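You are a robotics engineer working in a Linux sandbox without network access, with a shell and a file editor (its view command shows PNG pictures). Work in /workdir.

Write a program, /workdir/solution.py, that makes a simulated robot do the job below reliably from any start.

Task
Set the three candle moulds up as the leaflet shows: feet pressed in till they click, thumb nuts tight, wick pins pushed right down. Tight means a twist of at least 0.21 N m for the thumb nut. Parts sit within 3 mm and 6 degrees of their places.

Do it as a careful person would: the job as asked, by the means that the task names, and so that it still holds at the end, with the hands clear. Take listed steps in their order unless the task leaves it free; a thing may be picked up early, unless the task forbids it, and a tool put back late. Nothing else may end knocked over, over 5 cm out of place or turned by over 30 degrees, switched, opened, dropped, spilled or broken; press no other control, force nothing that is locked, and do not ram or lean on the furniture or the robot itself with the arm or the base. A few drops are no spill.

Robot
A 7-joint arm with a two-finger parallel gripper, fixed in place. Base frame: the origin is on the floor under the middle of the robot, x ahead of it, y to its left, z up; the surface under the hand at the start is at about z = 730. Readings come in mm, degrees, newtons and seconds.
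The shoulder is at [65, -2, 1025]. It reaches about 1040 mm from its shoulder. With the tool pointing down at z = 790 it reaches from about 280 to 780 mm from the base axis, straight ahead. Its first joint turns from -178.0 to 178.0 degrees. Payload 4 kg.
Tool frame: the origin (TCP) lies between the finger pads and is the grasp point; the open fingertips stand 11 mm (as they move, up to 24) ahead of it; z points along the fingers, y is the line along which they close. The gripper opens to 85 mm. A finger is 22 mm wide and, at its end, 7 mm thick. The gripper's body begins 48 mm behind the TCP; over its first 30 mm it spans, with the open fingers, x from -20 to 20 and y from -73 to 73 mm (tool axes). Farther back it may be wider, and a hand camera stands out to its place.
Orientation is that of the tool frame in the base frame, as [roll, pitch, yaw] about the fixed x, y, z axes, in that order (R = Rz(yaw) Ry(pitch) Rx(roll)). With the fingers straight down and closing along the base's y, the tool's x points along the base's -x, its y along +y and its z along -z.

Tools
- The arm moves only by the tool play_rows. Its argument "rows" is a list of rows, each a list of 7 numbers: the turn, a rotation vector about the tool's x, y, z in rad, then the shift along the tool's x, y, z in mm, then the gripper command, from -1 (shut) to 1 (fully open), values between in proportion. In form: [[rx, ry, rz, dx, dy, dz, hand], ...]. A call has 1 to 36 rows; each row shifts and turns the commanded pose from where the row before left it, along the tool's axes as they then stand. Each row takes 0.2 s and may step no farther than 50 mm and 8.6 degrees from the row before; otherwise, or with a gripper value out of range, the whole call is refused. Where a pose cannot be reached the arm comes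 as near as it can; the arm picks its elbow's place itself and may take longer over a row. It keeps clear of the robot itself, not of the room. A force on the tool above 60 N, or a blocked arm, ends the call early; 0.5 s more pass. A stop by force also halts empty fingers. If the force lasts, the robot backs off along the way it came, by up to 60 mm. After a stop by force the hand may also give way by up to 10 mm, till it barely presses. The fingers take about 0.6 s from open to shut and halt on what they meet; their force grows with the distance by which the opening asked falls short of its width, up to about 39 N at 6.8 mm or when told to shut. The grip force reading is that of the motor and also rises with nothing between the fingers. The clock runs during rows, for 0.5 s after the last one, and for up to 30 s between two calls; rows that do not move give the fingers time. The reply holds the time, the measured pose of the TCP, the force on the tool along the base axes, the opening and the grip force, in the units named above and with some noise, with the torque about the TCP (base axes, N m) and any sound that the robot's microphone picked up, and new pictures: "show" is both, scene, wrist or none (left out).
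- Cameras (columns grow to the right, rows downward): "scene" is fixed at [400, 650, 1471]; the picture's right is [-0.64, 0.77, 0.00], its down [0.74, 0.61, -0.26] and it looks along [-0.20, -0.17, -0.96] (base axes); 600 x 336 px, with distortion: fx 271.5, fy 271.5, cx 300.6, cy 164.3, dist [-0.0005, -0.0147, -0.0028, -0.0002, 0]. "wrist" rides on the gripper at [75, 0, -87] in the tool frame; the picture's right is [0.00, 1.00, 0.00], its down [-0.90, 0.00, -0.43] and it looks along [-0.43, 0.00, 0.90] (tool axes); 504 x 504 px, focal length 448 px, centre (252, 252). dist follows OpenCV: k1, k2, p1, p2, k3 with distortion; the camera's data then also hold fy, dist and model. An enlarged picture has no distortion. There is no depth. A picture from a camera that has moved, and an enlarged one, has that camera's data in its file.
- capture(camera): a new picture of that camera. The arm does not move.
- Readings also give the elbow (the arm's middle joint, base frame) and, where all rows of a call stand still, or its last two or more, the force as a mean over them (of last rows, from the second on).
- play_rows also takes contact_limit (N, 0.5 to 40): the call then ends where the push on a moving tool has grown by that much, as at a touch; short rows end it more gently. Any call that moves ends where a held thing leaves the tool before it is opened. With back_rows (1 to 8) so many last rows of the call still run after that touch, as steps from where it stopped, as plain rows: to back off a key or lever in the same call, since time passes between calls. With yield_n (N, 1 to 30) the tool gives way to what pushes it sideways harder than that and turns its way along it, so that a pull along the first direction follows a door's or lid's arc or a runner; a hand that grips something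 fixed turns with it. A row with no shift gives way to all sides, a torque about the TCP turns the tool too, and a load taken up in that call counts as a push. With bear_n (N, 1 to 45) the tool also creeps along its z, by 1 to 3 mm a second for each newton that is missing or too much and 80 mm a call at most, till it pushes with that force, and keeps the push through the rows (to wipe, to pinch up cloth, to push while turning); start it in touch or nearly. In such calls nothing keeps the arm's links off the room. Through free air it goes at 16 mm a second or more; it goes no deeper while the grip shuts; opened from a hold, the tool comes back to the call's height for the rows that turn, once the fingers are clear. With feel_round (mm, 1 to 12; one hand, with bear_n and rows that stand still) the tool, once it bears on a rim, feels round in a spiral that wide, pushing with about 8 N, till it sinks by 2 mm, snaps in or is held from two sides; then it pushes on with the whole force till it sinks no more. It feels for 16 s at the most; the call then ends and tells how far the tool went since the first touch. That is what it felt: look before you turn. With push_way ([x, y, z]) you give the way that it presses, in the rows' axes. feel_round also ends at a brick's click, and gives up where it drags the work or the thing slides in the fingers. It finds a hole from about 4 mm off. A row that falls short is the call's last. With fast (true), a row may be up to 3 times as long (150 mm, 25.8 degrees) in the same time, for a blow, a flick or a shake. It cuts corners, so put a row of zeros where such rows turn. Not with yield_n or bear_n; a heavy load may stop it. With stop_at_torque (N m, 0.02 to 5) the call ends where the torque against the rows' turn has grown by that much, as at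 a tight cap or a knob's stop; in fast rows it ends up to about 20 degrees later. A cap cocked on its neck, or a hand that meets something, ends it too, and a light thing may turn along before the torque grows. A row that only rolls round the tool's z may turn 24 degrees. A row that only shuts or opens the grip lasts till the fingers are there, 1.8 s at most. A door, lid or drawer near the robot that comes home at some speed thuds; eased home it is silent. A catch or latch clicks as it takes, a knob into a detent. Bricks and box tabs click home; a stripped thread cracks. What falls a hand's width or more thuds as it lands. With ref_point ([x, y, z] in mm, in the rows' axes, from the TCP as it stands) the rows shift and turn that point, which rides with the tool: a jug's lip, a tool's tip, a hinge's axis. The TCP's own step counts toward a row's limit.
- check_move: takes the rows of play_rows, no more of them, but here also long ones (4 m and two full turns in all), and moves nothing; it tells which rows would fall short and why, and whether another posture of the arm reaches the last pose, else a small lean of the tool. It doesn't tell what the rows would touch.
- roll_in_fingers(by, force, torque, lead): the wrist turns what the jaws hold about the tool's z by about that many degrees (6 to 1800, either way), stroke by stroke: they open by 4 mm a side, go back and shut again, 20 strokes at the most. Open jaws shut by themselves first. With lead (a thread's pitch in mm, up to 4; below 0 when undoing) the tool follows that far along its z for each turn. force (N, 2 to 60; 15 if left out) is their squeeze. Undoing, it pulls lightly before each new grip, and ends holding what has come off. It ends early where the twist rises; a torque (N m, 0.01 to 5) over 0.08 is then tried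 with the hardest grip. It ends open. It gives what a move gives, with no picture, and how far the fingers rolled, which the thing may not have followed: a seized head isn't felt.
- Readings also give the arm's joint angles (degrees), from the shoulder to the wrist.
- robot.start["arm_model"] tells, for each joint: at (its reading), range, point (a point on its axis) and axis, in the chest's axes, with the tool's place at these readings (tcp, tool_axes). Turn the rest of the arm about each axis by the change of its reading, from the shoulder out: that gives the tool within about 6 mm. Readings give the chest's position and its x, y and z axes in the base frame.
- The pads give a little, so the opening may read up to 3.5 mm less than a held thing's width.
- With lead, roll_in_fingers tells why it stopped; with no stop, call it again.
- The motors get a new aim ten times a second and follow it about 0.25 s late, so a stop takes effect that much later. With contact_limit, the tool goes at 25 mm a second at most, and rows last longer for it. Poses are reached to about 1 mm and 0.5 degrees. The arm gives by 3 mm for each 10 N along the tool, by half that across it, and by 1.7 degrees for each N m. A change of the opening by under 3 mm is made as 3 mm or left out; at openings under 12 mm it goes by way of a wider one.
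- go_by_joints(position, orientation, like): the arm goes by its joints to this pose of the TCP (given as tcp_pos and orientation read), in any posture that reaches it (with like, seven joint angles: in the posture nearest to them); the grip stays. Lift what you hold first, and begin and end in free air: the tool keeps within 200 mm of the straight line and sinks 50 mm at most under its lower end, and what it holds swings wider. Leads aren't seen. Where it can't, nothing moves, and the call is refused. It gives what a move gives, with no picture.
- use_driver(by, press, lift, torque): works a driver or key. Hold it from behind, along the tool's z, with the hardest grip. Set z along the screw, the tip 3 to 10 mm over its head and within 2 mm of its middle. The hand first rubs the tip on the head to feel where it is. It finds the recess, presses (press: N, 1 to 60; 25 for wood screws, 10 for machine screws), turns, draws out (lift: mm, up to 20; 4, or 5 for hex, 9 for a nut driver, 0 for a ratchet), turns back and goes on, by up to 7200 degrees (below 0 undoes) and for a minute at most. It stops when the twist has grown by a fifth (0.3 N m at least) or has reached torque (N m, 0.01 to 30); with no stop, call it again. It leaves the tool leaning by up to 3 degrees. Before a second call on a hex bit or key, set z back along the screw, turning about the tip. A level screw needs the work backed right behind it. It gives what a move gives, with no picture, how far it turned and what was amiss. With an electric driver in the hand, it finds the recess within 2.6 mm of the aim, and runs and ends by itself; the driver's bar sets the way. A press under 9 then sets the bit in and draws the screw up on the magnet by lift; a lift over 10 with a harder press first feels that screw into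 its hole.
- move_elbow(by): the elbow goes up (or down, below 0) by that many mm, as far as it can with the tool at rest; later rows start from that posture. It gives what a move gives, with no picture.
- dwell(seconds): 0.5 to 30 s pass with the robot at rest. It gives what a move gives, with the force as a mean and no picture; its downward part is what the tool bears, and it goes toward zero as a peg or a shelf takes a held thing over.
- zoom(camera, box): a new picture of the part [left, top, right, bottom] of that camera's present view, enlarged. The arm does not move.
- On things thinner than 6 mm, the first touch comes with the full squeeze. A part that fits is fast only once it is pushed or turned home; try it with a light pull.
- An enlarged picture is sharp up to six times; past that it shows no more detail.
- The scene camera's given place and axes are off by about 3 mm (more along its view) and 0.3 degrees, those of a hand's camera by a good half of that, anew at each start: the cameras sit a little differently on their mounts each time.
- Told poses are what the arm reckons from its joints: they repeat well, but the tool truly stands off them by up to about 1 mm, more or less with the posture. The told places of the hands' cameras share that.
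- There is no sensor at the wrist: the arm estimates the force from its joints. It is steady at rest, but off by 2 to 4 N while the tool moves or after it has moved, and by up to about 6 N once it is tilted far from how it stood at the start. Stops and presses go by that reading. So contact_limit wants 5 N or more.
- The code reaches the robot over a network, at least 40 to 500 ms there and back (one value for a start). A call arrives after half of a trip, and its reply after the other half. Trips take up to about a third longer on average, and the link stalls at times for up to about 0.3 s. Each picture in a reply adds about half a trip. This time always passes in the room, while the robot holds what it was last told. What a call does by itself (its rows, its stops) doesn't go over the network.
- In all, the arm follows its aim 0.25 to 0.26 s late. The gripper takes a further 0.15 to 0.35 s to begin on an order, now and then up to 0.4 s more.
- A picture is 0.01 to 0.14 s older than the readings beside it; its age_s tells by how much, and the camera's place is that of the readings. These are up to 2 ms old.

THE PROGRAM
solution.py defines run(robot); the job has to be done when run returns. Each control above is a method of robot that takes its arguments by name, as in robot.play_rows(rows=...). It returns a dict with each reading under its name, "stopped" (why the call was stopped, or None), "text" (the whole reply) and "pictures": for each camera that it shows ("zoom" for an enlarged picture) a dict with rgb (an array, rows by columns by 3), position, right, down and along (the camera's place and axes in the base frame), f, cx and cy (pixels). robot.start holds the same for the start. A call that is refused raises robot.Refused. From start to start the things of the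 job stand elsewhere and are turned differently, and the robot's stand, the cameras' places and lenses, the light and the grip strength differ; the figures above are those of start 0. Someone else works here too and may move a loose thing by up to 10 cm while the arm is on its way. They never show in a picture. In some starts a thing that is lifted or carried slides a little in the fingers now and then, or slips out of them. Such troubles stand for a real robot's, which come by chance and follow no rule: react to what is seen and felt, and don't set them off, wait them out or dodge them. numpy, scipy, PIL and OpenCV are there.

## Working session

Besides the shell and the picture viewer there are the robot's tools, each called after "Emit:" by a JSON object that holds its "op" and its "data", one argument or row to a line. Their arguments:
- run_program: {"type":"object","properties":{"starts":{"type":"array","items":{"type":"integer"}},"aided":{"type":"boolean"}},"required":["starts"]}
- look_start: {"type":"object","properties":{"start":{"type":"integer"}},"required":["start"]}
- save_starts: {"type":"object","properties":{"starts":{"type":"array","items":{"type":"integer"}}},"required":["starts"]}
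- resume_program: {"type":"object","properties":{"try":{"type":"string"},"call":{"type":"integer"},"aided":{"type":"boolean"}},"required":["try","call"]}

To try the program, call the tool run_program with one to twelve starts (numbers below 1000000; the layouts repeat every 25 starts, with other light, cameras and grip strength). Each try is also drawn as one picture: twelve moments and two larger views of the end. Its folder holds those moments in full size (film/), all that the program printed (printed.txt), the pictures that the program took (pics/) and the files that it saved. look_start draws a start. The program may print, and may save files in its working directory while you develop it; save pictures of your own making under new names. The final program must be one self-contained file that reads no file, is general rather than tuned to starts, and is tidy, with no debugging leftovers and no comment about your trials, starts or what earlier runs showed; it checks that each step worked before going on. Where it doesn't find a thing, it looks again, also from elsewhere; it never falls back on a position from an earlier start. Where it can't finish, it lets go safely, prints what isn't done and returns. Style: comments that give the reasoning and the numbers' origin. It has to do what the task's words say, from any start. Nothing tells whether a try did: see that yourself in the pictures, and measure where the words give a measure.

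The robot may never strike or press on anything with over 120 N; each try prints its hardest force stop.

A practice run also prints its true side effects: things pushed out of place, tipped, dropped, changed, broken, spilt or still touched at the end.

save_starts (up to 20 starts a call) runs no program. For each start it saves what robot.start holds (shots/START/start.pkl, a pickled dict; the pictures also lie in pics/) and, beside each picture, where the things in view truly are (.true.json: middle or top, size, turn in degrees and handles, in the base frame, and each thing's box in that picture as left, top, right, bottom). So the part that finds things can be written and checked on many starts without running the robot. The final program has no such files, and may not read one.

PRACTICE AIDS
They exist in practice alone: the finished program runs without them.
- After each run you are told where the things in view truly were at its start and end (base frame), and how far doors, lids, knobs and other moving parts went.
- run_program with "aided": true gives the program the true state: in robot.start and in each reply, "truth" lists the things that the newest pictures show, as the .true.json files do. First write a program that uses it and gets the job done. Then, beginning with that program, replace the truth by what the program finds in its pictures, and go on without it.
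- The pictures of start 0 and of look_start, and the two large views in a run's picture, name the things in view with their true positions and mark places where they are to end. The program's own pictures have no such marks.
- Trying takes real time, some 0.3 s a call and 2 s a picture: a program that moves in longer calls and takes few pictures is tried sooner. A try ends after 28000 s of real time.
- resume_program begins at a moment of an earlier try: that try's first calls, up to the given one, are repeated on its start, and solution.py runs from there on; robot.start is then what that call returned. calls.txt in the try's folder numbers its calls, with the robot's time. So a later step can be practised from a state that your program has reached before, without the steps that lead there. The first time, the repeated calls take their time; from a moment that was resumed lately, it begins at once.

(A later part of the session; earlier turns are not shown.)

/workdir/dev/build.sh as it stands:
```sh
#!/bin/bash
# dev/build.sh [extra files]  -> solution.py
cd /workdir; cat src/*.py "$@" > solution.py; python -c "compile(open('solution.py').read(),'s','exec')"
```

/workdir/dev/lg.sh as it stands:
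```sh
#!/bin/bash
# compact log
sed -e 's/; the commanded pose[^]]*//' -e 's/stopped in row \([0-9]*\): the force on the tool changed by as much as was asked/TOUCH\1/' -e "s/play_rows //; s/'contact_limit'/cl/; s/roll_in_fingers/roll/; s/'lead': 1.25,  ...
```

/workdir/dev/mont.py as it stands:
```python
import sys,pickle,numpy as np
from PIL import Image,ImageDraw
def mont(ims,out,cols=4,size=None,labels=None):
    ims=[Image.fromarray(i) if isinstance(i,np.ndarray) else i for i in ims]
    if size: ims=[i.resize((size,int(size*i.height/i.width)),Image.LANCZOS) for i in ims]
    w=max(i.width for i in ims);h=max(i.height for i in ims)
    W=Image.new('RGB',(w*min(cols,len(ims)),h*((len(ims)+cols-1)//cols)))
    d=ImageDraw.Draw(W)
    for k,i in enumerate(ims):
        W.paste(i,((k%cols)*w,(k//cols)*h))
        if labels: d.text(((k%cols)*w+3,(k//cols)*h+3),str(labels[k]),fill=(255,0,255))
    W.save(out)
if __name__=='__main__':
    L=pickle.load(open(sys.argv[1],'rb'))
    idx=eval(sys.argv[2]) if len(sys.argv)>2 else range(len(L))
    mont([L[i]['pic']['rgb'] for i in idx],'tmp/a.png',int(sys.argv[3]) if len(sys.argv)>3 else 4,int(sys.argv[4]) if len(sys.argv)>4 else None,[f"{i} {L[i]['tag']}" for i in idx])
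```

```bash
cd /workdir && cat src/c_arm.py
```

```text
# ------------------------------------------------------------------------------------------------
# The arm and the hand
# ------------------------------------------------------------------------------------------------

# From robot.start["arm_model"]. The arm is straight at 735 mm; its wrist bends by 117 degrees and
# rolls by 175 at the most. The limits here leave room for small corrections.
SHOULDER = np.array([60.0, 0.0, 1025.0])
UPPER_ARM, FOREARM, WRIST_TO_TCP = 420.8, 314.4, 309.5
SHORTEST, LONGEST, BEND_LIMIT, TWIST_LIMIT = 250.0, 732.0, 113.0, 155.0
LEAN_LIMIT = 58.0       # leaning farther from upright, the hand's body would come down on things
LEFTMOST = 75.0         # the robot's mast stands at a heading of 120 degrees, with a wide head
WIDE_OPEN = 85.0
CLEAR_Z = 1070.0        # above everything: the leaflet's top is at 1000
CAMERA = pose((75, 0, -87), turn(2, 90) @ turn(0, -25.5))   # in the tool, as the manual gives it


class Trouble(Exception):
    """A step did not go as it should."""


class FellShort(Trouble):
    """The arm didn't get to a pose that should be in its reach."""


class Cornered(Trouble):
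    """A part lies too close to other things to be gripped."""


class PlateMoved(Trouble):
    """The base plate isn't where it was."""


def fingertip(opening):
    """How far the fingertips stand ahead of the TCP. The fingers swing on links 57.5 mm long."""
    return np.sqrt(57.5 ** 2 - (opening / 2 - 5.5) ** 2) - 33


def hand_boxes(opening):
    """Boxes round the hand in tool axes, as x, y and z ranges, measured in pictures of it."""
    tip, y = fingertip(opening), opening / 2
    finger = [[(-11, 11), (y, y + 7.5), (tip - 38, tip)],           # pad
              [(-8, 8), (y + 7, y + 15), (tip - 38, tip - 7)],      # its backing
              [(-16, 16), (y - 3, y + 31), (tip - 56, tip - 36)],   # knuckle
              [(-20, 20), (0, max(y + 31, 66)), (-98, tip - 56)]]   # links
    other = [[x, (-far, -near), z] for x, (near, far), z in finger]
    body = [[(-20, 20), (-40, 40), (-98, -48)],                     # palm
            [(-38, 38), (-38, 38), (-300, -95)],                    # motor and wrist
            [(-55, -37), (-17, 17), (-120, -84)],                   # box on the motor's back
            [(62, 98), (-17, 17), (-116, -82)],                     # camera
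            [(38, 64), (-10, 10), (-126, -103)],                    # its bracket
            [(37, 82), (-47, 47), (-162, -135)]]                    # housing on the wrist
    return np.array(finger + other + body, float)


def box_corners(boxes):
    return np.stack([boxes[:, [0, 1, 2], pick] for pick in itertools.product((0, 1), repeat=3)], 1)


def box_faces(boxes):
    sides = [[0, 1, 3, 2], [4, 6, 7, 5], [0, 4, 5, 1], [2, 3, 7, 6], [0, 2, 6, 4], [1, 5, 7, 3]]
    return box_corners(boxes)[:, sides].reshape(-1, 4, 3)


def to_course(T, roll=0.0):
    """A pose as the wrist's place, the tool's lean, and its twist against the arm's heading.

    The twist is about the last joint's angle, and is given within half a turn of roll. Straight
    lines in these numbers stay in reach and don't wind that joint past its stop.
    """
    wrist, lean = T[:3, 3] - WRIST_TO_TCP * T[:3, 2], swing(-UP, T[:3, 2])
    twist = heading(lean.T @ T[:3, 0]) - heading(wrist - SHOULDER)
    return np.r_[wrist, cv2.Rodrigues(lean)[0].ravel()[:2], roll + wrap(twist - roll)]


def from_course(course):
    R = (cv2.Rodrigues(np.r_[course[3:5], 0])[0]
         @ turn(2, course[5] + heading(course[:3] - SHOULDER)) @ DOWN)
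    return pose(course[:3] + WRIST_TO_TCP * R[:, 2], R)


def forearm_along(wrist):
    """The forearm's direction with the wrist at this place and the elbow up."""
    out = wrist - SHOULDER
    stretch = np.clip(np.linalg.norm(out), SHORTEST, LONGEST)
    droop = np.arccos((stretch ** 2 + FOREARM ** 2 - UPPER_ARM ** 2) / (2 * stretch * FOREARM))
    return turn(np.cross(UP, out), np.degrees(droop)) @ unit(out)


def strain(T):
    """How awkward a pose is for the arm with its elbow up; infinite if it is out of reach."""
    if -T[2, 2] < np.cos(np.radians(LEAN_LIMIT)):
        return np.inf
    course = to_course(T)
    out, twist, lean = course[:3] - SHOULDER, abs(course[5]), angle_between(T[:3, 2], -UP)
    stretch = np.linalg.norm(out)
    if not SHORTEST < stretch < LONGEST or twist > TWIST_LIMIT:
        return np.inf
    forearm = forearm_along(course[:3])
    bend = angle_between(forearm, T[:3, 2])
    if bend > BEND_LIMIT:
        return np.inf
    # A wrist that is hardly bent inward may turn over.
    inward = 90 - angle_between(np.cross(np.cross(UP, out), forearm), T[:3, 2])
    return (max(stretch - 705, 0) / 4 + max(290 - stretch, 0) / 10 + max(twist - 100, 0) / 25
            + max(bend - 102, 0) / 5 + np.clip(15 - inward, 0, 25) / 5 + (lean / 25) ** 2
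            + max(heading(out) - LEFTMOST - 10, 0) / 6)


def within_reach(course, stretch=720.0):
    """The course point, drawn in if the arm is too short and leant out if it can't bend so far."""
    out = course[:3] - SHOULDER
    share = np.sqrt(max(stretch ** 2 - out[2] ** 2, 1)) / np.hypot(*out[:2])
    wrist = SHOULDER + out * [min(share, 1), min(share, 1), 1]
    along, forearm = from_course(course)[:3, 2], forearm_along(wrist)
    excess = max(angle_between(along, forearm) - BEND_LIMIT, 0)
    along = turn(np.cross(along, forearm), excess) @ along
    return np.r_[wrist, cv2.Rodrigues(swing(-UP, along))[0].ravel()[:2], course[5]]


def steps_between(a, b, step=36.0):
    """Poses from course point a to b, at most this many mm and 7.5 degrees apart."""
    for count in itertools.count(1):
        poses = [from_course(a + (b - a) * t) for t in np.linspace(0, 1, count + 1)]
        if all(np.linalg.norm(A[:3, 3] - B[:3, 3]) <= step and turn_between(A, B) <= 7.5
               for A, B in itertools.pairwise(poses)):
            return poses[1:]


def overview(point):
    """The tool's pose from which the camera looks down on a point, 430 mm off and above all else.

    The point shows a little above the picture's middle, clear of the fingers. The camera looks
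    straight down at 550 mm from the shoulder, and inward or outward elsewhere, as the arm allows.
    Far to the left it looks aside, so that the arm stays away from the mast.
    """
    out = point[:2] - SHOULDER[:2]
    pitch = np.clip(25.5 + (np.linalg.norm(out) - 550) / 25, 12, 42)
    aside = 0.5 * max(heading(out) - LEFTMOST, 0)
    R = turn(2, heading(out)) @ turn(0, aside) @ DOWN @ turn(1, pitch)
    T = pose(np.r_[point[:2], TABLE_Z + 30] - R @ apply(CAMERA, [0, -40, 430]), R)
    return from_course(within_reach(to_course(T)))


class Arm:
    """The robot's controls in terms of poses. Every move is reckoned from the measured pose."""

    def __init__(self, robot):
        self.robot = robot
        self.opening = WIDE_OPEN
        self.mount = np.eye(4)      # how the camera truly sits against its told place
        self.offset = np.eye(4)     # from the tool's told pose to the one that the camera's implies
        self.sounds = []
        self.read(robot.start)

    def read(self, reply):
        """Takes in a reply's readings. Returns why the call was stopped, if it was."""
        axes = Rotation.from_euler("xyz", reply["orientation"], degrees=True).as_matrix()
        self.told = pose(reply["tcp_pos"], axes)
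        self.tool = self.told @ self.offset
        self.sounds += re.findall("snap|click|pop|thud|crack", str(reply.get("heard")))
        self.joints = *_, forearm, bend, self.roll = reply["joint angles"]
        self.turned_over = bend < 0 and abs(forearm) > 90
        self.width, self.stopped = reply["gripper_width"], reply["stopped"]
        return self.stopped

    def follow(self, poses, **options):
        """Plays a row to each pose. Returns why the arm stopped early, if it did."""
        rows = []
        for A, B in itertools.pairwise([self.tool] + poses):
            step = inverse(A) @ B
            rows.append([*map(float, Rotation.from_matrix(step[:3, :3]).as_rotvec()),
                         *map(float, step[:3, 3]), float(self.opening / WIDE_OPEN * 2 - 1)])
        for start in range(0, len(rows), 36):
            if self.read(self.robot.play_rows(rows=rows[start:start + 36], **options)):
                break
        return self.stopped

    def line(self, goal, step=20.0, **options):
        """Moves straight to a nearby pose, this many mm a row."""
        shift = goal[:3, 3] - self.tool[:3, 3]
        spin = Rotation.from_matrix(goal[:3, :3] @ self.tool[:3, :3].T).as_rotvec()
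        count = int(max(np.linalg.norm(shift) / step, np.degrees(np.linalg.norm(spin)) / 6)) + 1
        poses = [pose(self.tool[:3, 3] + shift * t, cv2.Rodrigues(spin * t)[0] @ self.tool[:3, :3])
                 for t in np.arange(1, count + 1) / count]
        return self.follow(poses, **options)

    def shift(self, by, **options):
        return self.line(shifted(self.tool, by), **options)

    def glide(self, goal, heights):
        """Comes down on a pose through these heights above it.

        The joints' friction leaves each move about 0.5 mm off, partly by chance. Making up only
        part of the miss in each step evens that out, where making up all of it would swing.
        """
        self.line(shifted(goal, heights[0] * UP))
        for height in heights[1:]:
            self.shift((goal[:3, 3] - self.tool[:3, 3]) * [0.6, 0.6, 1] + height * UP)

    def retreat(self, by):
        """Draws the open hand back. The robot may take that for a lost part, and stop once."""
        goal = backed(self.tool, by)
        if self.line(goal):
            self.line(goal)

    def pose_at(self, joints):
        """The tool's pose at these joint angles."""
        start = self.robot.start
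        model = start["arm_model"]
        T = pose(model["tcp"], np.transpose(model["tool_axes"]))
        for i in reversed(range(7)):
            T = turned(T, turn(model["axis"][i], joints[i] - model["at"][i]), model["point"][i])
        return pose(start["chest position"], np.transpose(start["chest axes"])) @ T

    def rise(self):
        """Goes up till the hand is above everything."""
        raised = shifted(self.tool, max(CLEAR_Z - self.tool[2, 3], 0) * UP)
        self.follow(steps_between(to_course(self.tool, self.roll),
                                  within_reach(to_course(raised, self.roll))))

    def untangle(self):
        """Goes up, and by the joints into the usual posture: elbow up, wrist bent down.

        The elbow may swing aside till the wrist meets its stops. A wrist that has turned over can
        only turn back while it is nearly straight. All this takes short hops, as the robot won't
        stray far from a straight line. None of them ends with the wrist or the shoulder quite
        straight, where the arm may start to swing.
        """
        self.rise()
        ahead = min(heading(self.tool[:3, 3] - SHOULDER), LEFTMOST - 15)
        forearm, roll = np.clip(self.joints[4::2], -150, 150)
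        wrists = [(forearm, -9, roll), (0, -9, 0), (0, 9, 0)] if self.turned_over else []
        stages = np.array([self.joints] + [(ahead, 15, 0, 90, *wrist) for wrist in wrists]
                          + [(ahead, 15, 0, 85, 0, 60, 0)])
        hops = [joints for a, b in itertools.pairwise(stages)
                for joints in np.linspace(a, b, int(abs(b - a).max() / 20) + 2)[1:]]
        if min(self.pose_at(joints)[2, 3] for joints in hops) < 960:    # it may sink by 50 mm more
            return
        for joints in hops:
            T = self.pose_at(joints)
            angles = Rotation.from_matrix(T[:3, :3]).as_euler("xyz", degrees=True)
            with suppress(self.robot.Refused):
                reply = self.robot.go_by_joints(position=T[:3, 3].tolist(),
                                                orientation=angles.tolist(), like=joints.tolist())
                if self.read(reply):
                    return

    def grip(self, opening):
        self.opening = float(np.clip(opening, 0, WIDE_OPEN))
        self.follow([self.tool])

    def screw(self, angle, torque):
        """Turns a nut on. Returns how far the fingers went, and whether this twist stopped them."""
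        reply = self.robot.roll_in_fingers(by=float(angle), torque=torque, lead=THREAD_LEAD)
        return reply["fingers rolled"], "torque asked" in str(self.read(reply))

    def look(self, at=None):
        """A view from the hand's camera, or one enlarged four times round this point."""
        if at is None:
            picture = self.robot.capture(camera="wrist")["pictures"]["wrist"]
        else:
            x, y, z = apply(inverse(self.tool @ CAMERA), at)
            corner = np.clip(np.array([x, y]) / z * 448 + 252 - 63, 0, 504 - 126).astype(int)
            box = [*corner.tolist(), *(corner + 126).tolist()]
            picture = self.robot.zoom(camera="wrist", box=box)["pictures"]["zoom"]
        view = View(picture)
        view.camera = view.told @ self.mount
        # The told poses of tool and camera differ by up to 1 mm, by the posture. Things are
        # measured from the camera's, so the tool's is brought into line with that.
        if at is None:
            self.tool = view.told @ inverse(CAMERA)
            self.offset = inverse(self.told) @ self.tool
        view.hand = view.cover = apply(self.tool, box_faces(hand_boxes(self.width)[:8]))
        return view
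```

```bash
cd /workdir && dev/lg.sh 067_start529 170 | tail -60; ls runs/067_start529 | grep -v jpg | head -60; cat dev/resume.py; cat dev/faults.py; cat tmp/drops.py
```

```text
 249 446 grasp (0.0, 0.0, 0.0, 0.0, 0.0) direct lean 0
 252 452 gate round tube 0.85 moved [-0. 0. -0.] tilt 0.0 v36
 258 460 took 47.5
 260 465 held [ 0.95 167. ] slid [-0.5 -0.2 0.3] 0.2 [v37]
 264 468 held [ 0.92 167. ] slid [-0. -0. 0.] 0.0 [v38]
 268 472 glide miss [-0.05 -0.11 1.62] 0.38
 269 474 * {cl: 6} [450.2, 419.8, 840.0] F [0.7, -1.3, 0.2] w 47.5 [TOUCH11]
 272 477 inspect -0.01 0.94 [ 0. -0.2 -0. ] y179.8 t0.2 v39
 272 477 == six-sided tube [261.9 279.3 739. ] y-1.4 t0.0 real 539s
 272 477 grasp (0.0, 0.0, 0.0, 0.0, 0.0) direct lean 0
 275 483 gate six-sided tube 0.84 moved [0.1 0.1 0. ] tilt 0.0 v40
 281 492 took 46.9
 283 497 held [ 0.97 219. ] slid [ 0.1 -0.2 -0.7] 0.3 [v41]
 287 500 held [ 0.97 219. ] slid [ 0. -0. -0.] 0.0 [v42]
 291 504 glide miss [-0.07 0.74 2. ] 0.42
 292 506 * {cl: 6} [450.8, 344.5, 839.3] F [1.3, -1.1, 0.9] w 46.9 [TOUCH10]
 295 509 inspect 0.38 0.96 [-0.5 0.4 0.4] y-179.9 t0.2 v43
 295 509 == bridge [347.1 419.1 739. ] y90.0 t0.0 real 560s
 295 509 grasp (0.0, 0.0, 0.0, 0.0, 0.0) direct lean 0
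 298 514 gate bridge 0.86 moved [ 0.2 -0. 0. ] tilt 0.0 v44
 304 522 took 24.0
 304 522 ## DROP bridge 0 11 [347.5 418.5 789.2] y89.6 t0.1
 306 525 !! TROUBLE Trouble(the bridge slipped out) check:1540 < _dropping:2260 < hover:1801 < put_in:1867 < install:1951 < finish:2090 < attend_to:2074
 313 536 find bridge 2 [(0.86, [348, 418, 746], 0)] 1s [v45, v46]
 313 536 grasp (0.0, 0.0, 0.0, 0.0, 0.0) direct lean 0
 316 541 gate bridge 0.86 moved [-0.1 0.4 -0. ] tilt 0.0 v47
 322 549 took 24.0
 323 550 * {} [348.4, 418.6, 937.8] F [1.0, 0.0, -1.4] w 0.0 [heard: thud, stopped in row 5: the held thing left the tool]
 323 550 !! TROUBLE Trouble(the bridge slipped out) check:1540 < travel:1553 < _dropping:2261 < hover:1801 < put_in:1867 < install:1951 < finish:2090 < attend_to:2074
 330 560 find bridge 2 [(0.89, [375, 418, 752], 89)] 13s [v48, v49]
 330 560 !! TROUBLE Cornered(there is no room to take the bridge) choose:1747 < take:1756 < install:1945 < finish:2090 < attend_to:2074
 345 626 find bridge 2 [(0.66, [377, 222, 754], 86), (0.65, [377, 227, 753], 89), (0.65, [377, 227, 753], 89), (0.65, [377, 227, 753], 89)] 20s [v50, v51]
 345 626 !! TROUBLE Cornered(there is no room to take the bridge) choose:1747 < take:1756 < install:1945 < finish:2090 < attend_to:2074
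 362 666 find bridge 8 [(0.69, [205, 477, 742], 83)] 24s 
 362 666 !! TROUBLE Cornered(there is no room to take the bridge) choose:1747 < take:1756 < install:1945 < finish:2090 < attend_to:2074
 364 688 * {} [248.9, 510.2, 1092.5] F [0.1, 0.9, -0.3] w 34.1 [out of reach, approached as far as the arm can: row 4 (row 4: the arm would meet the robots body; short by
 374 716 find bridge 2 [(0.5, [205, 493, 742], 83), (0.47, [205, 476, 741], 82), (0.45, [197, 469, 737], 0), (0.45, [197, 488, 737], 0)] 13s [v52, v53]
 390 752 find bridge 8 [(0.7, [206, 494, 742], 80)] 0s 
 390 752 == bridge [212.6 493.7 740.4] y-89.9 t80.5 real 786s
 390 752 !! TROUBLE Cornered(there is no room to take the bridge) choose:1747 < take:1756 < install:1945 < finish:2090 < attend_to:2074
 395 760 find bridge 2 [(0.53, [205, 494, 741], 83), (0.5, [197, 498, 740], 11), (0.5, [197, 503, 740], 11), (0.49, [205, 494, 742], 87)] 14s [v54, v55]
 395 760 !! TROUBLE Cornered(there is no room to take the bridge) choose:1747 < take:1756 < install:1945 < finish:2090 < attend_to:2074
 412 800 find bridge 8 [(0.61, [200, 623, 737], 0), (0.58, [200, 660, 737], 0), (0.58, [200, 660, 737], 0), (0.56, [200, 623, 737], 0)] 33s 
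 416 828 find bridge 2 [(0.51, [206, 561, 759], 88), (0.45, [205, 610, 742], 88), (0.45, [205, 610, 742], 88), (0.45, [199, 562, 737], 0)] 9s [v56, v57]
 420 843 find bridge 2 [(0.32, [579, 422, 750], 19), (0.32, [554, 337, 777], 11), (0.32, [554, 337, 777], 11), (0.32, [554, 337, 777], 11)] 17s [v58, v59]
 424 861 find bridge 2 [(0.47, [204, 448, 742], 87), (0.47, [204, 448, 742], 87), (0.45, [204, 511, 742], 86), (0.4, [199, 455, 737], 0)] 10s [v60, v61]
 428 879 find bridge 2 [(0.29, [555, 466, 867], 0), (0.29, [551, 440, 786], 0), (0.28, [581, 419, 746], 0), (0.28, [551, 438, 786], 0)] 12s [v62, v63]
 432 896 find bridge 2 [(0.39, [553, 376, 786], 0), (0.3, [553, 438, 787], 19), (0.28, [553, 383, 786], 0), (0.28, [553, 383, 786], 0)] 12s [v64, v65]
 432 896 !! TROUBLE Cornered(there is no room to take the bridge) choose:1747 < take:1756 < install:1945 < finish:2090 < attend_to:2074
 437 914 find bridge 2 [(0.51, [208, 556, 762], 84), (0.42, [208, 546, 762], 87), (0.42, [199, 527, 737], 0), (0.42, [199, 574, 737], 0)] 11s [v66, v67]
 453 949 find bridge 8 [(0.85, [377, 227, 752], 89)] 9s 
 453 949 !! TROUBLE Cornered(there is no room to take the bridge) choose:1747 < take:1756 < install:1945 < finish:2090 < attend_to:2074
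 468 1003 find bridge 2 [(0.68, [377, 225, 753], 89)] 0s [v68, v69]
 468 1003 !! TROUBLE Cornered(there is no room to take the bridge) choose:1747 < take:1756 < install:1945 < finish:2090 < attend_to:2074
 485 1030 find bridge 8 [(0.64, [200, 588, 737], 0), (0.63, [205, 506, 741], 84), (0.62, [200, 623, 737], 0), (0.62, [200, 558, 737], 0)] 27s 
 489 1062 find bridge 2 [(0.46, [207, 543, 759], 86), (0.43, [207, 542, 756], 85), (0.4, [199, 543, 744], 47), (0.36, [199, 594, 737], 0)] 8s [v70, v71]
 493 1075 find bridge 2 [(0.46, [205, 456, 742], 87), (0.46, [207, 477, 760], 86), (0.45, [207, 503, 758], 87), (0.42, [200, 555, 743], 48)] 10s [v72, v73]
 497 1092 find bridge 2 [(0.38, [575, 350, 749], 11), (0.38, [575, 350, 749], 11), (0.29, [568, 341, 746], 21), (0.28, [555, 342, 862], 0)] 13s [v74, v75]
 501 1109 find bridge 2 [(0.32, [555, 403, 779], 24), (0.32, [555, 403, 779], 24), (0.3, [554, 464, 786], 3), (0.3, [581, 449, 756], 84)] 13s [v76, v77]
 505 1127 find bridge 2 [(0.36, [553, 374, 786], 0), (0.34, [553, 386, 786], 0), (0.34, [553, 386, 786], 0), (0.34, [553, 386, 786], 0)] 12s [v78, v79]
arm.txt
calls.txt
film
film.png
log.txt
pics
printed.txt
solution.py
state_0039_foot.pkl
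state_0108_foot.pkl
state_0157_foot.pkl
state_0190_tube.pkl
state_0249_tube.pkl
state_0272_tube.pkl
state_0295_bridge.pkl
state_0390_bridge.pkl
views_0023.pkl
views_0362.pkl
views_0390.pkl
views_0412.pkl
views_0453.pkl
views_0485.pkl
"""python dev/resume.py runs/NNN_startS/state_CCCC_kind.pkl [extra.py] -> dev build that resumes from that state"""
import sys,base64,zlib,subprocess,glob
b=base64.b64encode(zlib.compress(open(glob.glob(sys.argv[1])[0],'rb').read())).decode()
open('/workdir/tmp/resume_snip.py','w').write(f'''
import base64, zlib
def _resume(j):
    st = pickle.loads(zlib.decompress(base64.b64decode("{b}"))); sc = j.scene; a = j.arm
    for k in ('plate','board','grey','table_tint','clutter'): setattr(sc, k, st[k])
    sc.holder = sc.board @ pose(HOLDER_PLACE)
    for p, (T, pl), d in zip(sc.parts, st['parts'], st['done']): p.T, p.placed, p.done = T, pl, d
    sc.mark(sc.parts[0], sc.parts[0].placed); j.tight = st['tight']
    for p, (g, f) in zip(sc.parts, st['more']): p.gap, p.fast, p.firm = g, f, 2 * st['tight']
    a.mount, a.offset, a.opening = st['mount'], st['offset'], st['opening']; a.tool = a.told @ a.offset; a.stopped = None
    a.robot.n = st['n']
Job.take_stock = _resume
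''')
subprocess.run(['/workdir/dev/build.sh','dev/hooks.py','tmp/resume_snip.py']+sys.argv[2:])

# ---- dev: drops parts on purpose, to practise the recovery ----
_rng = [None]; _todo = {}
_travel = Job.travel
def _dropping(j, goal):
    part = j.held; a = j.arm
    if part is None: return _travel(j, goal)
    if _rng[0] is None:
        _rng[0] = g = np.random.default_rng(int(abs(j.arm.mount[0, 3]) * 1e6))
        for kind, p in DROPS.items():
            if g.random() < p: ps_ = j.scene.of_kind(kind); _todo[id(ps_[g.integers(len(ps_))])] = 1
    g = _rng[0]
    if _todo.pop(id(part), 0):
        way = Room(j.scene, part).route(a.tool, a.roll, goal, a.width, (j.in_hand, part.box))
        k = 0 if g.random() < 0.3 else int(g.integers(1, max(2, min(len(way) - 2, 14))))
        if k: a.follow(way[:k])
        if part.kind not in ('pin', 'bridge'):
            a.line(turned(a.tool, turn([*g.normal(size=2), 0], g.uniform(0, 25)), a.tool[:3, 3]))
        log('## DROP', part.name, k, len(way), ps(a.tool @ j.in_hand))
        a.grip(a.width + 12); a.grip(0); j.check()
    return _travel(j, goal)
Job.travel = _dropping
DROPS = dict(foot=.7, tube=.6, bridge=.3, nut=.7, pin=.5)
DROPS = dict(foot=.9, tube=.8, bridge=.5, nut=.9, pin=0)
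```

```bash
cd /workdir && cat dev/hooks.py; cat dev/ld.py; sed -n 300,345p runs/067_start529/calls.txt | cut -c1-150
```

```text
# ---- dev hooks ----
import pickle, time, traceback
np.set_printoptions(precision=2, suppress=True, linewidth=200)
STD = ('clock','tcp_pos','orientation','wrist_force','moment','gripper_width','grip_force','joint angles','elbow','chest position','chest axes')
def draw(v, items, k=1):
    im = cv2.resize(v.rgb, None, fx=k, fy=k, interpolation=cv2.INTER_CUBIC)
    for sh, T in items:
        for p in outline(sh, T, v)[1]:
            cv2.circle(im, tuple(np.round(((p + .5) * k - .5) * 16).astype(int)), 10, (255, 0, 255), -1, cv2.LINE_AA, 4)
    return im
_n = [0]; _J = [None]; _T0 = time.time()
def show(tag, v, items=()):
    _n[0] += 1
    cv2.imwrite(f'v{_n[0]:03d}_{tag}.jpg', draw(v, items)[..., ::-1]); return f'[v{_n[0]}]'
def ps(T):
    return None if T is None else f"{T[:3,3].round(1)} y{heading(T[:3,0]):.1f} t{angle_between(T[:3,2],UP):.1f}"
def log(*a):
    r = _J[0].arm.robot
    with open('log.txt', 'a') as f: print(f'{r.n:4d} {r.t:6.0f}', *a, file=f)
class Spy:
    def __init__(s, robot): s.r = robot; s.start = robot.start; s.Refused = robot.Refused; s.n = 0; s.t = 0; s.truth = {}
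    def __getattr__(s, name):
        def call(**kw):
            r = getattr(s.r, name)(**kw); s.n += 1; s.t = r.get('clock', s.t)
            extra = [l[:150] for l in r['text'].split('\n') if l.split(':')[0] not in STD and "joints allow" not in l and not l.startswith(("mean force", "picture", "truth")) and l.strip()]
            if 'tcp_pos' in r and (extra or name == 'roll_in_fingers'):
                log('     *', name, {k: (round(v, 2) if isinstance(v, float) else v) for k, v in kw.items() if k != 'rows'}, r['tcp_pos'], 'F', r['wrist_force'], 'w', r['gripper_width'], extra)
            if 'tcp_pos' in r:
                with open('arm.txt', 'a') as f: print(s.n, name, len(kw.get('rows', [])), r['clock'], r['tcp_pos'], r['orientation'], r['wrist_force'], r['moment'], r['gripper_width'], r['joint angles'], r['stopped'], file=f)
            return r
        return call
def _wrap(cls, name, after=None, before=None):
    old = getattr(cls, name)
    def new(self, *a, **k):
        if before: before(self, *a)
        r = old(self, *a, **k)
        if after: after(self, r, *a)
        return r
    setattr(cls, name, new)
_V = []
def _looked(arm, v, *a):
    _V.append(v); del _V[:-2]
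_wrap(Arm, 'look', _looked)
_measure, _find_part, _find_flat = measure, find_part, find_flat
_in = [0]
def measure(part, T, views, scene):
    m, A = _measure(part, T, views, scene)
    if not _in[0]: log('  gate', part.name, round(m, 2), 'moved', (apply(A, part.hold) - apply(T, part.hold)).round(1), 'tilt', round(angle_between(A[:3, 2], UP), 1), show('gate', views[0], [(part.shape, A)]))
    return m, A
def find_part(part, views, scene, spots, guesses):
    _in[0] = 1; t = time.time(); F = _find_part(part, views, scene, spots, guesses); _in[0] = 0
    log('  find', part.name, len(views), [(round(float(m), 2), apply(T, part.shape.middle).round().astype(int).tolist(), round(angle_between(T[:3, 2], UP))) for m, T in F[:1 if F and F[0][0] > SURE else 4]], f'{time.time()-t:.0f}s', [show('near', v, [(part.shape, F[0][1])] if F else []) for v in views] if len(views) < 3 else '')
    return F
def find_flat(shape, views, spots, yaws):
    m, T = _find_flat(shape, views, spots, yaws); log('  flat', round(m, 2), ps(T)); return m, T
def _dump(j, tag):
    sc = j.scene
    pickle.dump(dict(n=j.arm.robot.n, mount=j.arm.mount, offset=j.arm.offset, opening=j.arm.opening, sounds=j.arm.sounds, plate=sc.plate, board=sc.board, grey=sc.grey, table_tint=sc.table_tint, clutter=sc.clutter.astype(np.float32), parts=[(p.T, p.placed) for p in sc.parts], done=[p.done for p in sc.parts], more=[(p.gap, p.fast) for p in sc.parts], tight=j.tight), open(f'state_{j.arm.robot.n:04d}_{tag}.pkl', 'wb'))
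def _saved(j, views):
    pickle.dump([(v.rgb, v.f, v.centre, v.told, v.hand) for v in views], open(f'views_{j.arm.robot.n:04d}.pkl', 'wb'))
_wrap(Job, 'survey', _saved)
_wrap(Job, 'take_stock', lambda j, r: log('stock', 'mount', j.arm.mount[:3, 3], ps(j.scene.plate), len(j.scene.clutter)))
_wrap(Job, 'attend_to', None, lambda j, p, s: (_dump(j, p.kind), log('==', p.name, ps(p.T), f'real {time.time()-_T0:.0f}s')))
_wrap(Job, 'choose', lambda j, r, p: log('  grasp', tuple(map(float, r[0].style)), 'staged' if r[1] else 'direct', 'lean', round(angle_between((p.T @ r[0].T)[:3, 2], -UP))))
_wrap(Job, 'take', lambda j, r, p: log('  took', j.arm.width))
_wrap(Job, 'recover', None, lambda j, p, t: log('!! TROUBLE', repr(t), ' < '.join(f'{f.name}:{f.lineno}' for f in traceback.extract_tb(t.__traceback__)[::-1] if f.name != 'new')))
_mh = Job.measure_held
def _held(j, views):
    was = j.in_hand
    try: _mh(j, views)
    finally:
        T = j.arm.tool @ j.in_hand; covers = [v.cover for v in views]
        for v in views: v.cover = v.hand
        log('  held', np.round(agreement(j.held.shape, T, views), 2), 'slid', (apply(j.in_hand, j.held.hold) - apply(was, j.held.hold)).round(1), round(turn_between(was, j.in_hand), 1), [show('held', v, [(j.held.shape, T)]) for v in views])
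        for v, c in zip(views, covers): v.cover = c
Job.measure_held = _held
_mp = Job.measure_plate
def _plate(j, views):
    was = j.scene.plate
    try: _mp(j, views)
    finally:
        a = agreement(j.scene.assembly, j.scene.plate, views)
        if a[0] < .62 or distance(was, j.scene.plate) > 1.2: log('  plate', np.round(a, 2), 'moved', (j.scene.plate - was)[:3, 3].round(1), show('plate', views[0], [(j.scene.assembly, j.scene.plate)]))
Job.measure_plate = _plate
_ins = Job.inspect
_rf = refit; _R = [None]
def refit(shape, T, views, *a, **k):
    r = _rf(shape, T, views, *a, **k); _R[0] = r; return r
def _inspect(j, p):
    r = None
    try:
        r = _ins(j, p); return r
    finally:
        a, T = _R[0]; log('  inspect', r if r is None else round(r, 2), np.round(a, 2), ps(inverse(j.scene.plate @ p.place) @ T), show('inspect', _V[-1], [(p.shape, T)]))
_wrap(Job, 'press', lambda j, r, *a: log('  pressed', round(r, 2)))
Job.inspect = _inspect
_wrap(Arm, 'glide', lambda a, r, g, h: h[-1] < 3 and log('  glide miss', (a.tool - g)[:3, 3].round(2), round(turn_between(a.tool, g), 2)))
_init = Job.__init__
def _new(j, robot):
    _J[0] = j; _init(j, Spy(robot))
Job.__init__ = _new
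_wrap(Job, 'turn_nut', lambda j, r, n, a, t: log('  turned', j.scene.parts.index(n), 'total', round((THREAD_RUN - n.gap) * 288), t, r))
import sys,pickle,glob,time;sys.path.insert(0,'/workdir/dev')
from mont import mont
src=''.join(open(f).read() for f in sorted(glob.glob('/workdir/src/*.py')))
exec(compile(src,'src','exec'))
np.set_printoptions(precision=2,suppress=True,linewidth=180)
def load(s,run='009'):
    L=pickle.load(open(f'/workdir/runs/{run}_start{s}/log.pkl','rb'));T={}
    for e in L:
        for t in e['truth'] or []: T[(t['name'],tuple(t['centre']))]=t
    return L,list(T.values())
def draw(v,items,k=1):
    im=cv2.resize(v.rgb,None,fx=k,fy=k,interpolation=cv2.INTER_CUBIC)
    for sh,T in items:
        for p in outline(sh,T,v)[1]:
            cv2.circle(im,tuple(np.round(((p+.5)*k-.5)*16).astype(int)),10,(255,0,255),-1,cv2.LINE_AA,4)
    return im
def mk(e):
    v=View(e['pic']); tool=v.told@inverse(CAMERA); v.hand=v.cover=apply(tool,box_faces(hand_boxes(e['w'])[:8])); return v
def base(s):
    L,T=load(s); t=[t for t in T if t['name']=='mould base plate'][0]
    P=pose([*t['centre'][:2],739],turn(2,t['yaw']))
    vs=[mk(e) for e in L if e['tag'] in('survey','cal')]
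    P=fit(PLATE,P,vs,doubt=(8,8,3,.01,.01,5)); m,P=calibrate(vs,P)
    sc=Scene(); sc.plate=P; vs=vs[:8]
    sc.board=fit(BOARD,P@pose([0,-30,-9]),vs,FLAT,WIDE); sc.holder=sc.board@pose([0,134,9])
    g=grid(sc.board@pose(9*UP),BOARD_HALF-10,10)
    sc.grey=np.median(np.concatenate([pick_up(v.tint,v.project(g))[v.sees(g)] for v in vs]),axis=0)
    g=grid(sc.board,BOARD_HALF+30,10); g=g[sc.ground(g,8)==730]
    sc.table_tint=np.median(np.concatenate([pick_up(v.tint,v.project(g))[v.sees(g)] for v in vs]),axis=0)
    return sc,vs,T
def tname(t): return t['name'].replace('mould ','').replace('wick bridge','bridge')
def crops(shape,T,vs,half=60,k=3,about=None):
    out=[]
    for v in vs:
        c=apply(T,shape.middle if about is None else about)
        if not v.sees(c[None])[0]: continue
        im=cv2.resize(v.rgb,None,fx=k,fy=k,interpolation=cv2.INTER_CUBIC)
        _,px,n=outline(shape,T,v); off=edge_offsets(v,px,n,2) if len(px) else []
        for p,o in zip(px,off): cv2.circle(im,tuple(np.round(((p+.5)*k-.5)*16).astype(int)),14,(0,255,0) if abs(o)<1 else (255,0,0),-1,cv2.LINE_AA,4)
        out.append(cv2.getRectSubPix(im,(2*half*k,2*half*k),tuple(map(float,v.project(c)*k))))
    return out
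import json
from PIL import Image
def pics(run,w=85):
    out=[]
    for f in sorted(glob.glob(f'/workdir/runs/{run}/pics/*_wrist.json'))[1:]:
        j=json.load(open(f)); j['rgb']=np.array(Image.open(f[:-5]+'.png').convert('RGB'))
        out.append(mk(dict(pic=j,w=w)))
    return out
def ps(T):
    return None if T is None else f"{T[:3,3].round(1)} y{heading(T[:3,0]):.1f} t{angle_between(T[:3,2],UP):.1f}"
def state(f):
    st=pickle.load(open(glob.glob(f)[0],'rb')); sc=Scene()
    for k in ('plate','board','grey','table_tint','clutter'): setattr(sc,k,st[k])
    sc.holder=sc.board@pose(HOLDER_PLACE)
    for p,(T,pl) in zip(sc.parts,st['parts']): p.T,p.placed=T,pl
    sc.mark(sc.parts[0],sc.parts[0].placed)
    return sc,st
import re
def view_at(run,call,st=None):
    "the wrist view taken at (or last before) this call; .tool is the tool's pose"
    caps=[int(l.split()[0]) for l in open(f'runs/{run}/calls.txt') if 'capture' in l]
    k=max(i for i,c in enumerate(caps) if c<=call); f=sorted(glob.glob(f'runs/{run}/pics/*_wrist.json'),key=lambda f:int(f.split('/')[-1].split('_')[0]))[k-len(caps)]
    w=[float(re.findall(r'\] ([\d.]+) \[',l)[-1]) for l in open(f'runs/{run}/arm.txt') if int(l.split()[0])<=caps[k]][-1]
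    j=json.load(open(f)); j['rgb']=np.array(Image.open(f[:-5]+'.png').convert('RGB'))
    v=mk(dict(pic=j,w=w)); v.tool=v.told@inverse(CAMERA); v.w=w
    if st: v.camera=v.told@st['mount']
    return v
def events(run,word,name=None):
    "(call, line, part name, grasp style) of log lines with this word"
    cur=g=None
    for l in open(f'runs/{run}/log.txt'):
        if '==' in l: cur=re.search(r'== ([a-z -]+)',l)[1].strip()
        if ' grasp ' in l: g=tuple(map(float,re.search(r'\((.*?)\)',l)[1].split(',')))
        if f' {word} ' in l and (name is None or cur and name in cur): yield int(l.split()[0]),l,cur,g
def state_at(run,call):
    return state([f for f in sorted(glob.glob(f'runs/{run}/state_*')) if int(f.split('state_')[1][:4])<=call][-1])
RUNS=lambda pat='02[6-9]*': [d[5:] for d in sorted(glob.glob('runs/'+pat))]
300 516.6 s play_rows
301 518.1 s play_rows
302 519.0 s play_rows
303 520.2 s play_rows
304 522.1 s play_rows
305 523.4 s play_rows
306 524.8 s play_rows
307 525.7 s play_rows
308 527.1 s play_rows
309 528.4 s play_rows
310 532.6 s play_rows
311 532.8 s capture
312 535.5 s play_rows
313 535.7 s capture
314 537.0 s play_rows
315 540.8 s play_rows
316 541.0 s capture
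317 542.3 s play_rows
318 543.1 s play_rows
319 544.7 s play_rows
320 545.5 s play_rows
321 546.8 s play_rows
322 548.8 s play_rows
323 550.3 s play_rows
324 551.1 s play_rows
325 552.4 s play_rows
326 553.5 s play_rows
327 557.1 s play_rows
328 557.3 s capture
329 560.0 s play_rows
330 560.2 s capture
331 591.7 s play_rows
332 597.9 s play_rows
333 598.9 s play_rows
334 599.8 s play_rows
335 600.6 s play_rows
336 602.7 s play_rows
337 611.3 s play_rows
338 612.2 s play_rows
339 613.4 s play_rows
340 614.7 s play_rows
341 615.7 s play_rows
342 623.4 s play_rows
343 623.6 s capture
344 626.3 s play_rows
345 626.5 s capture
```

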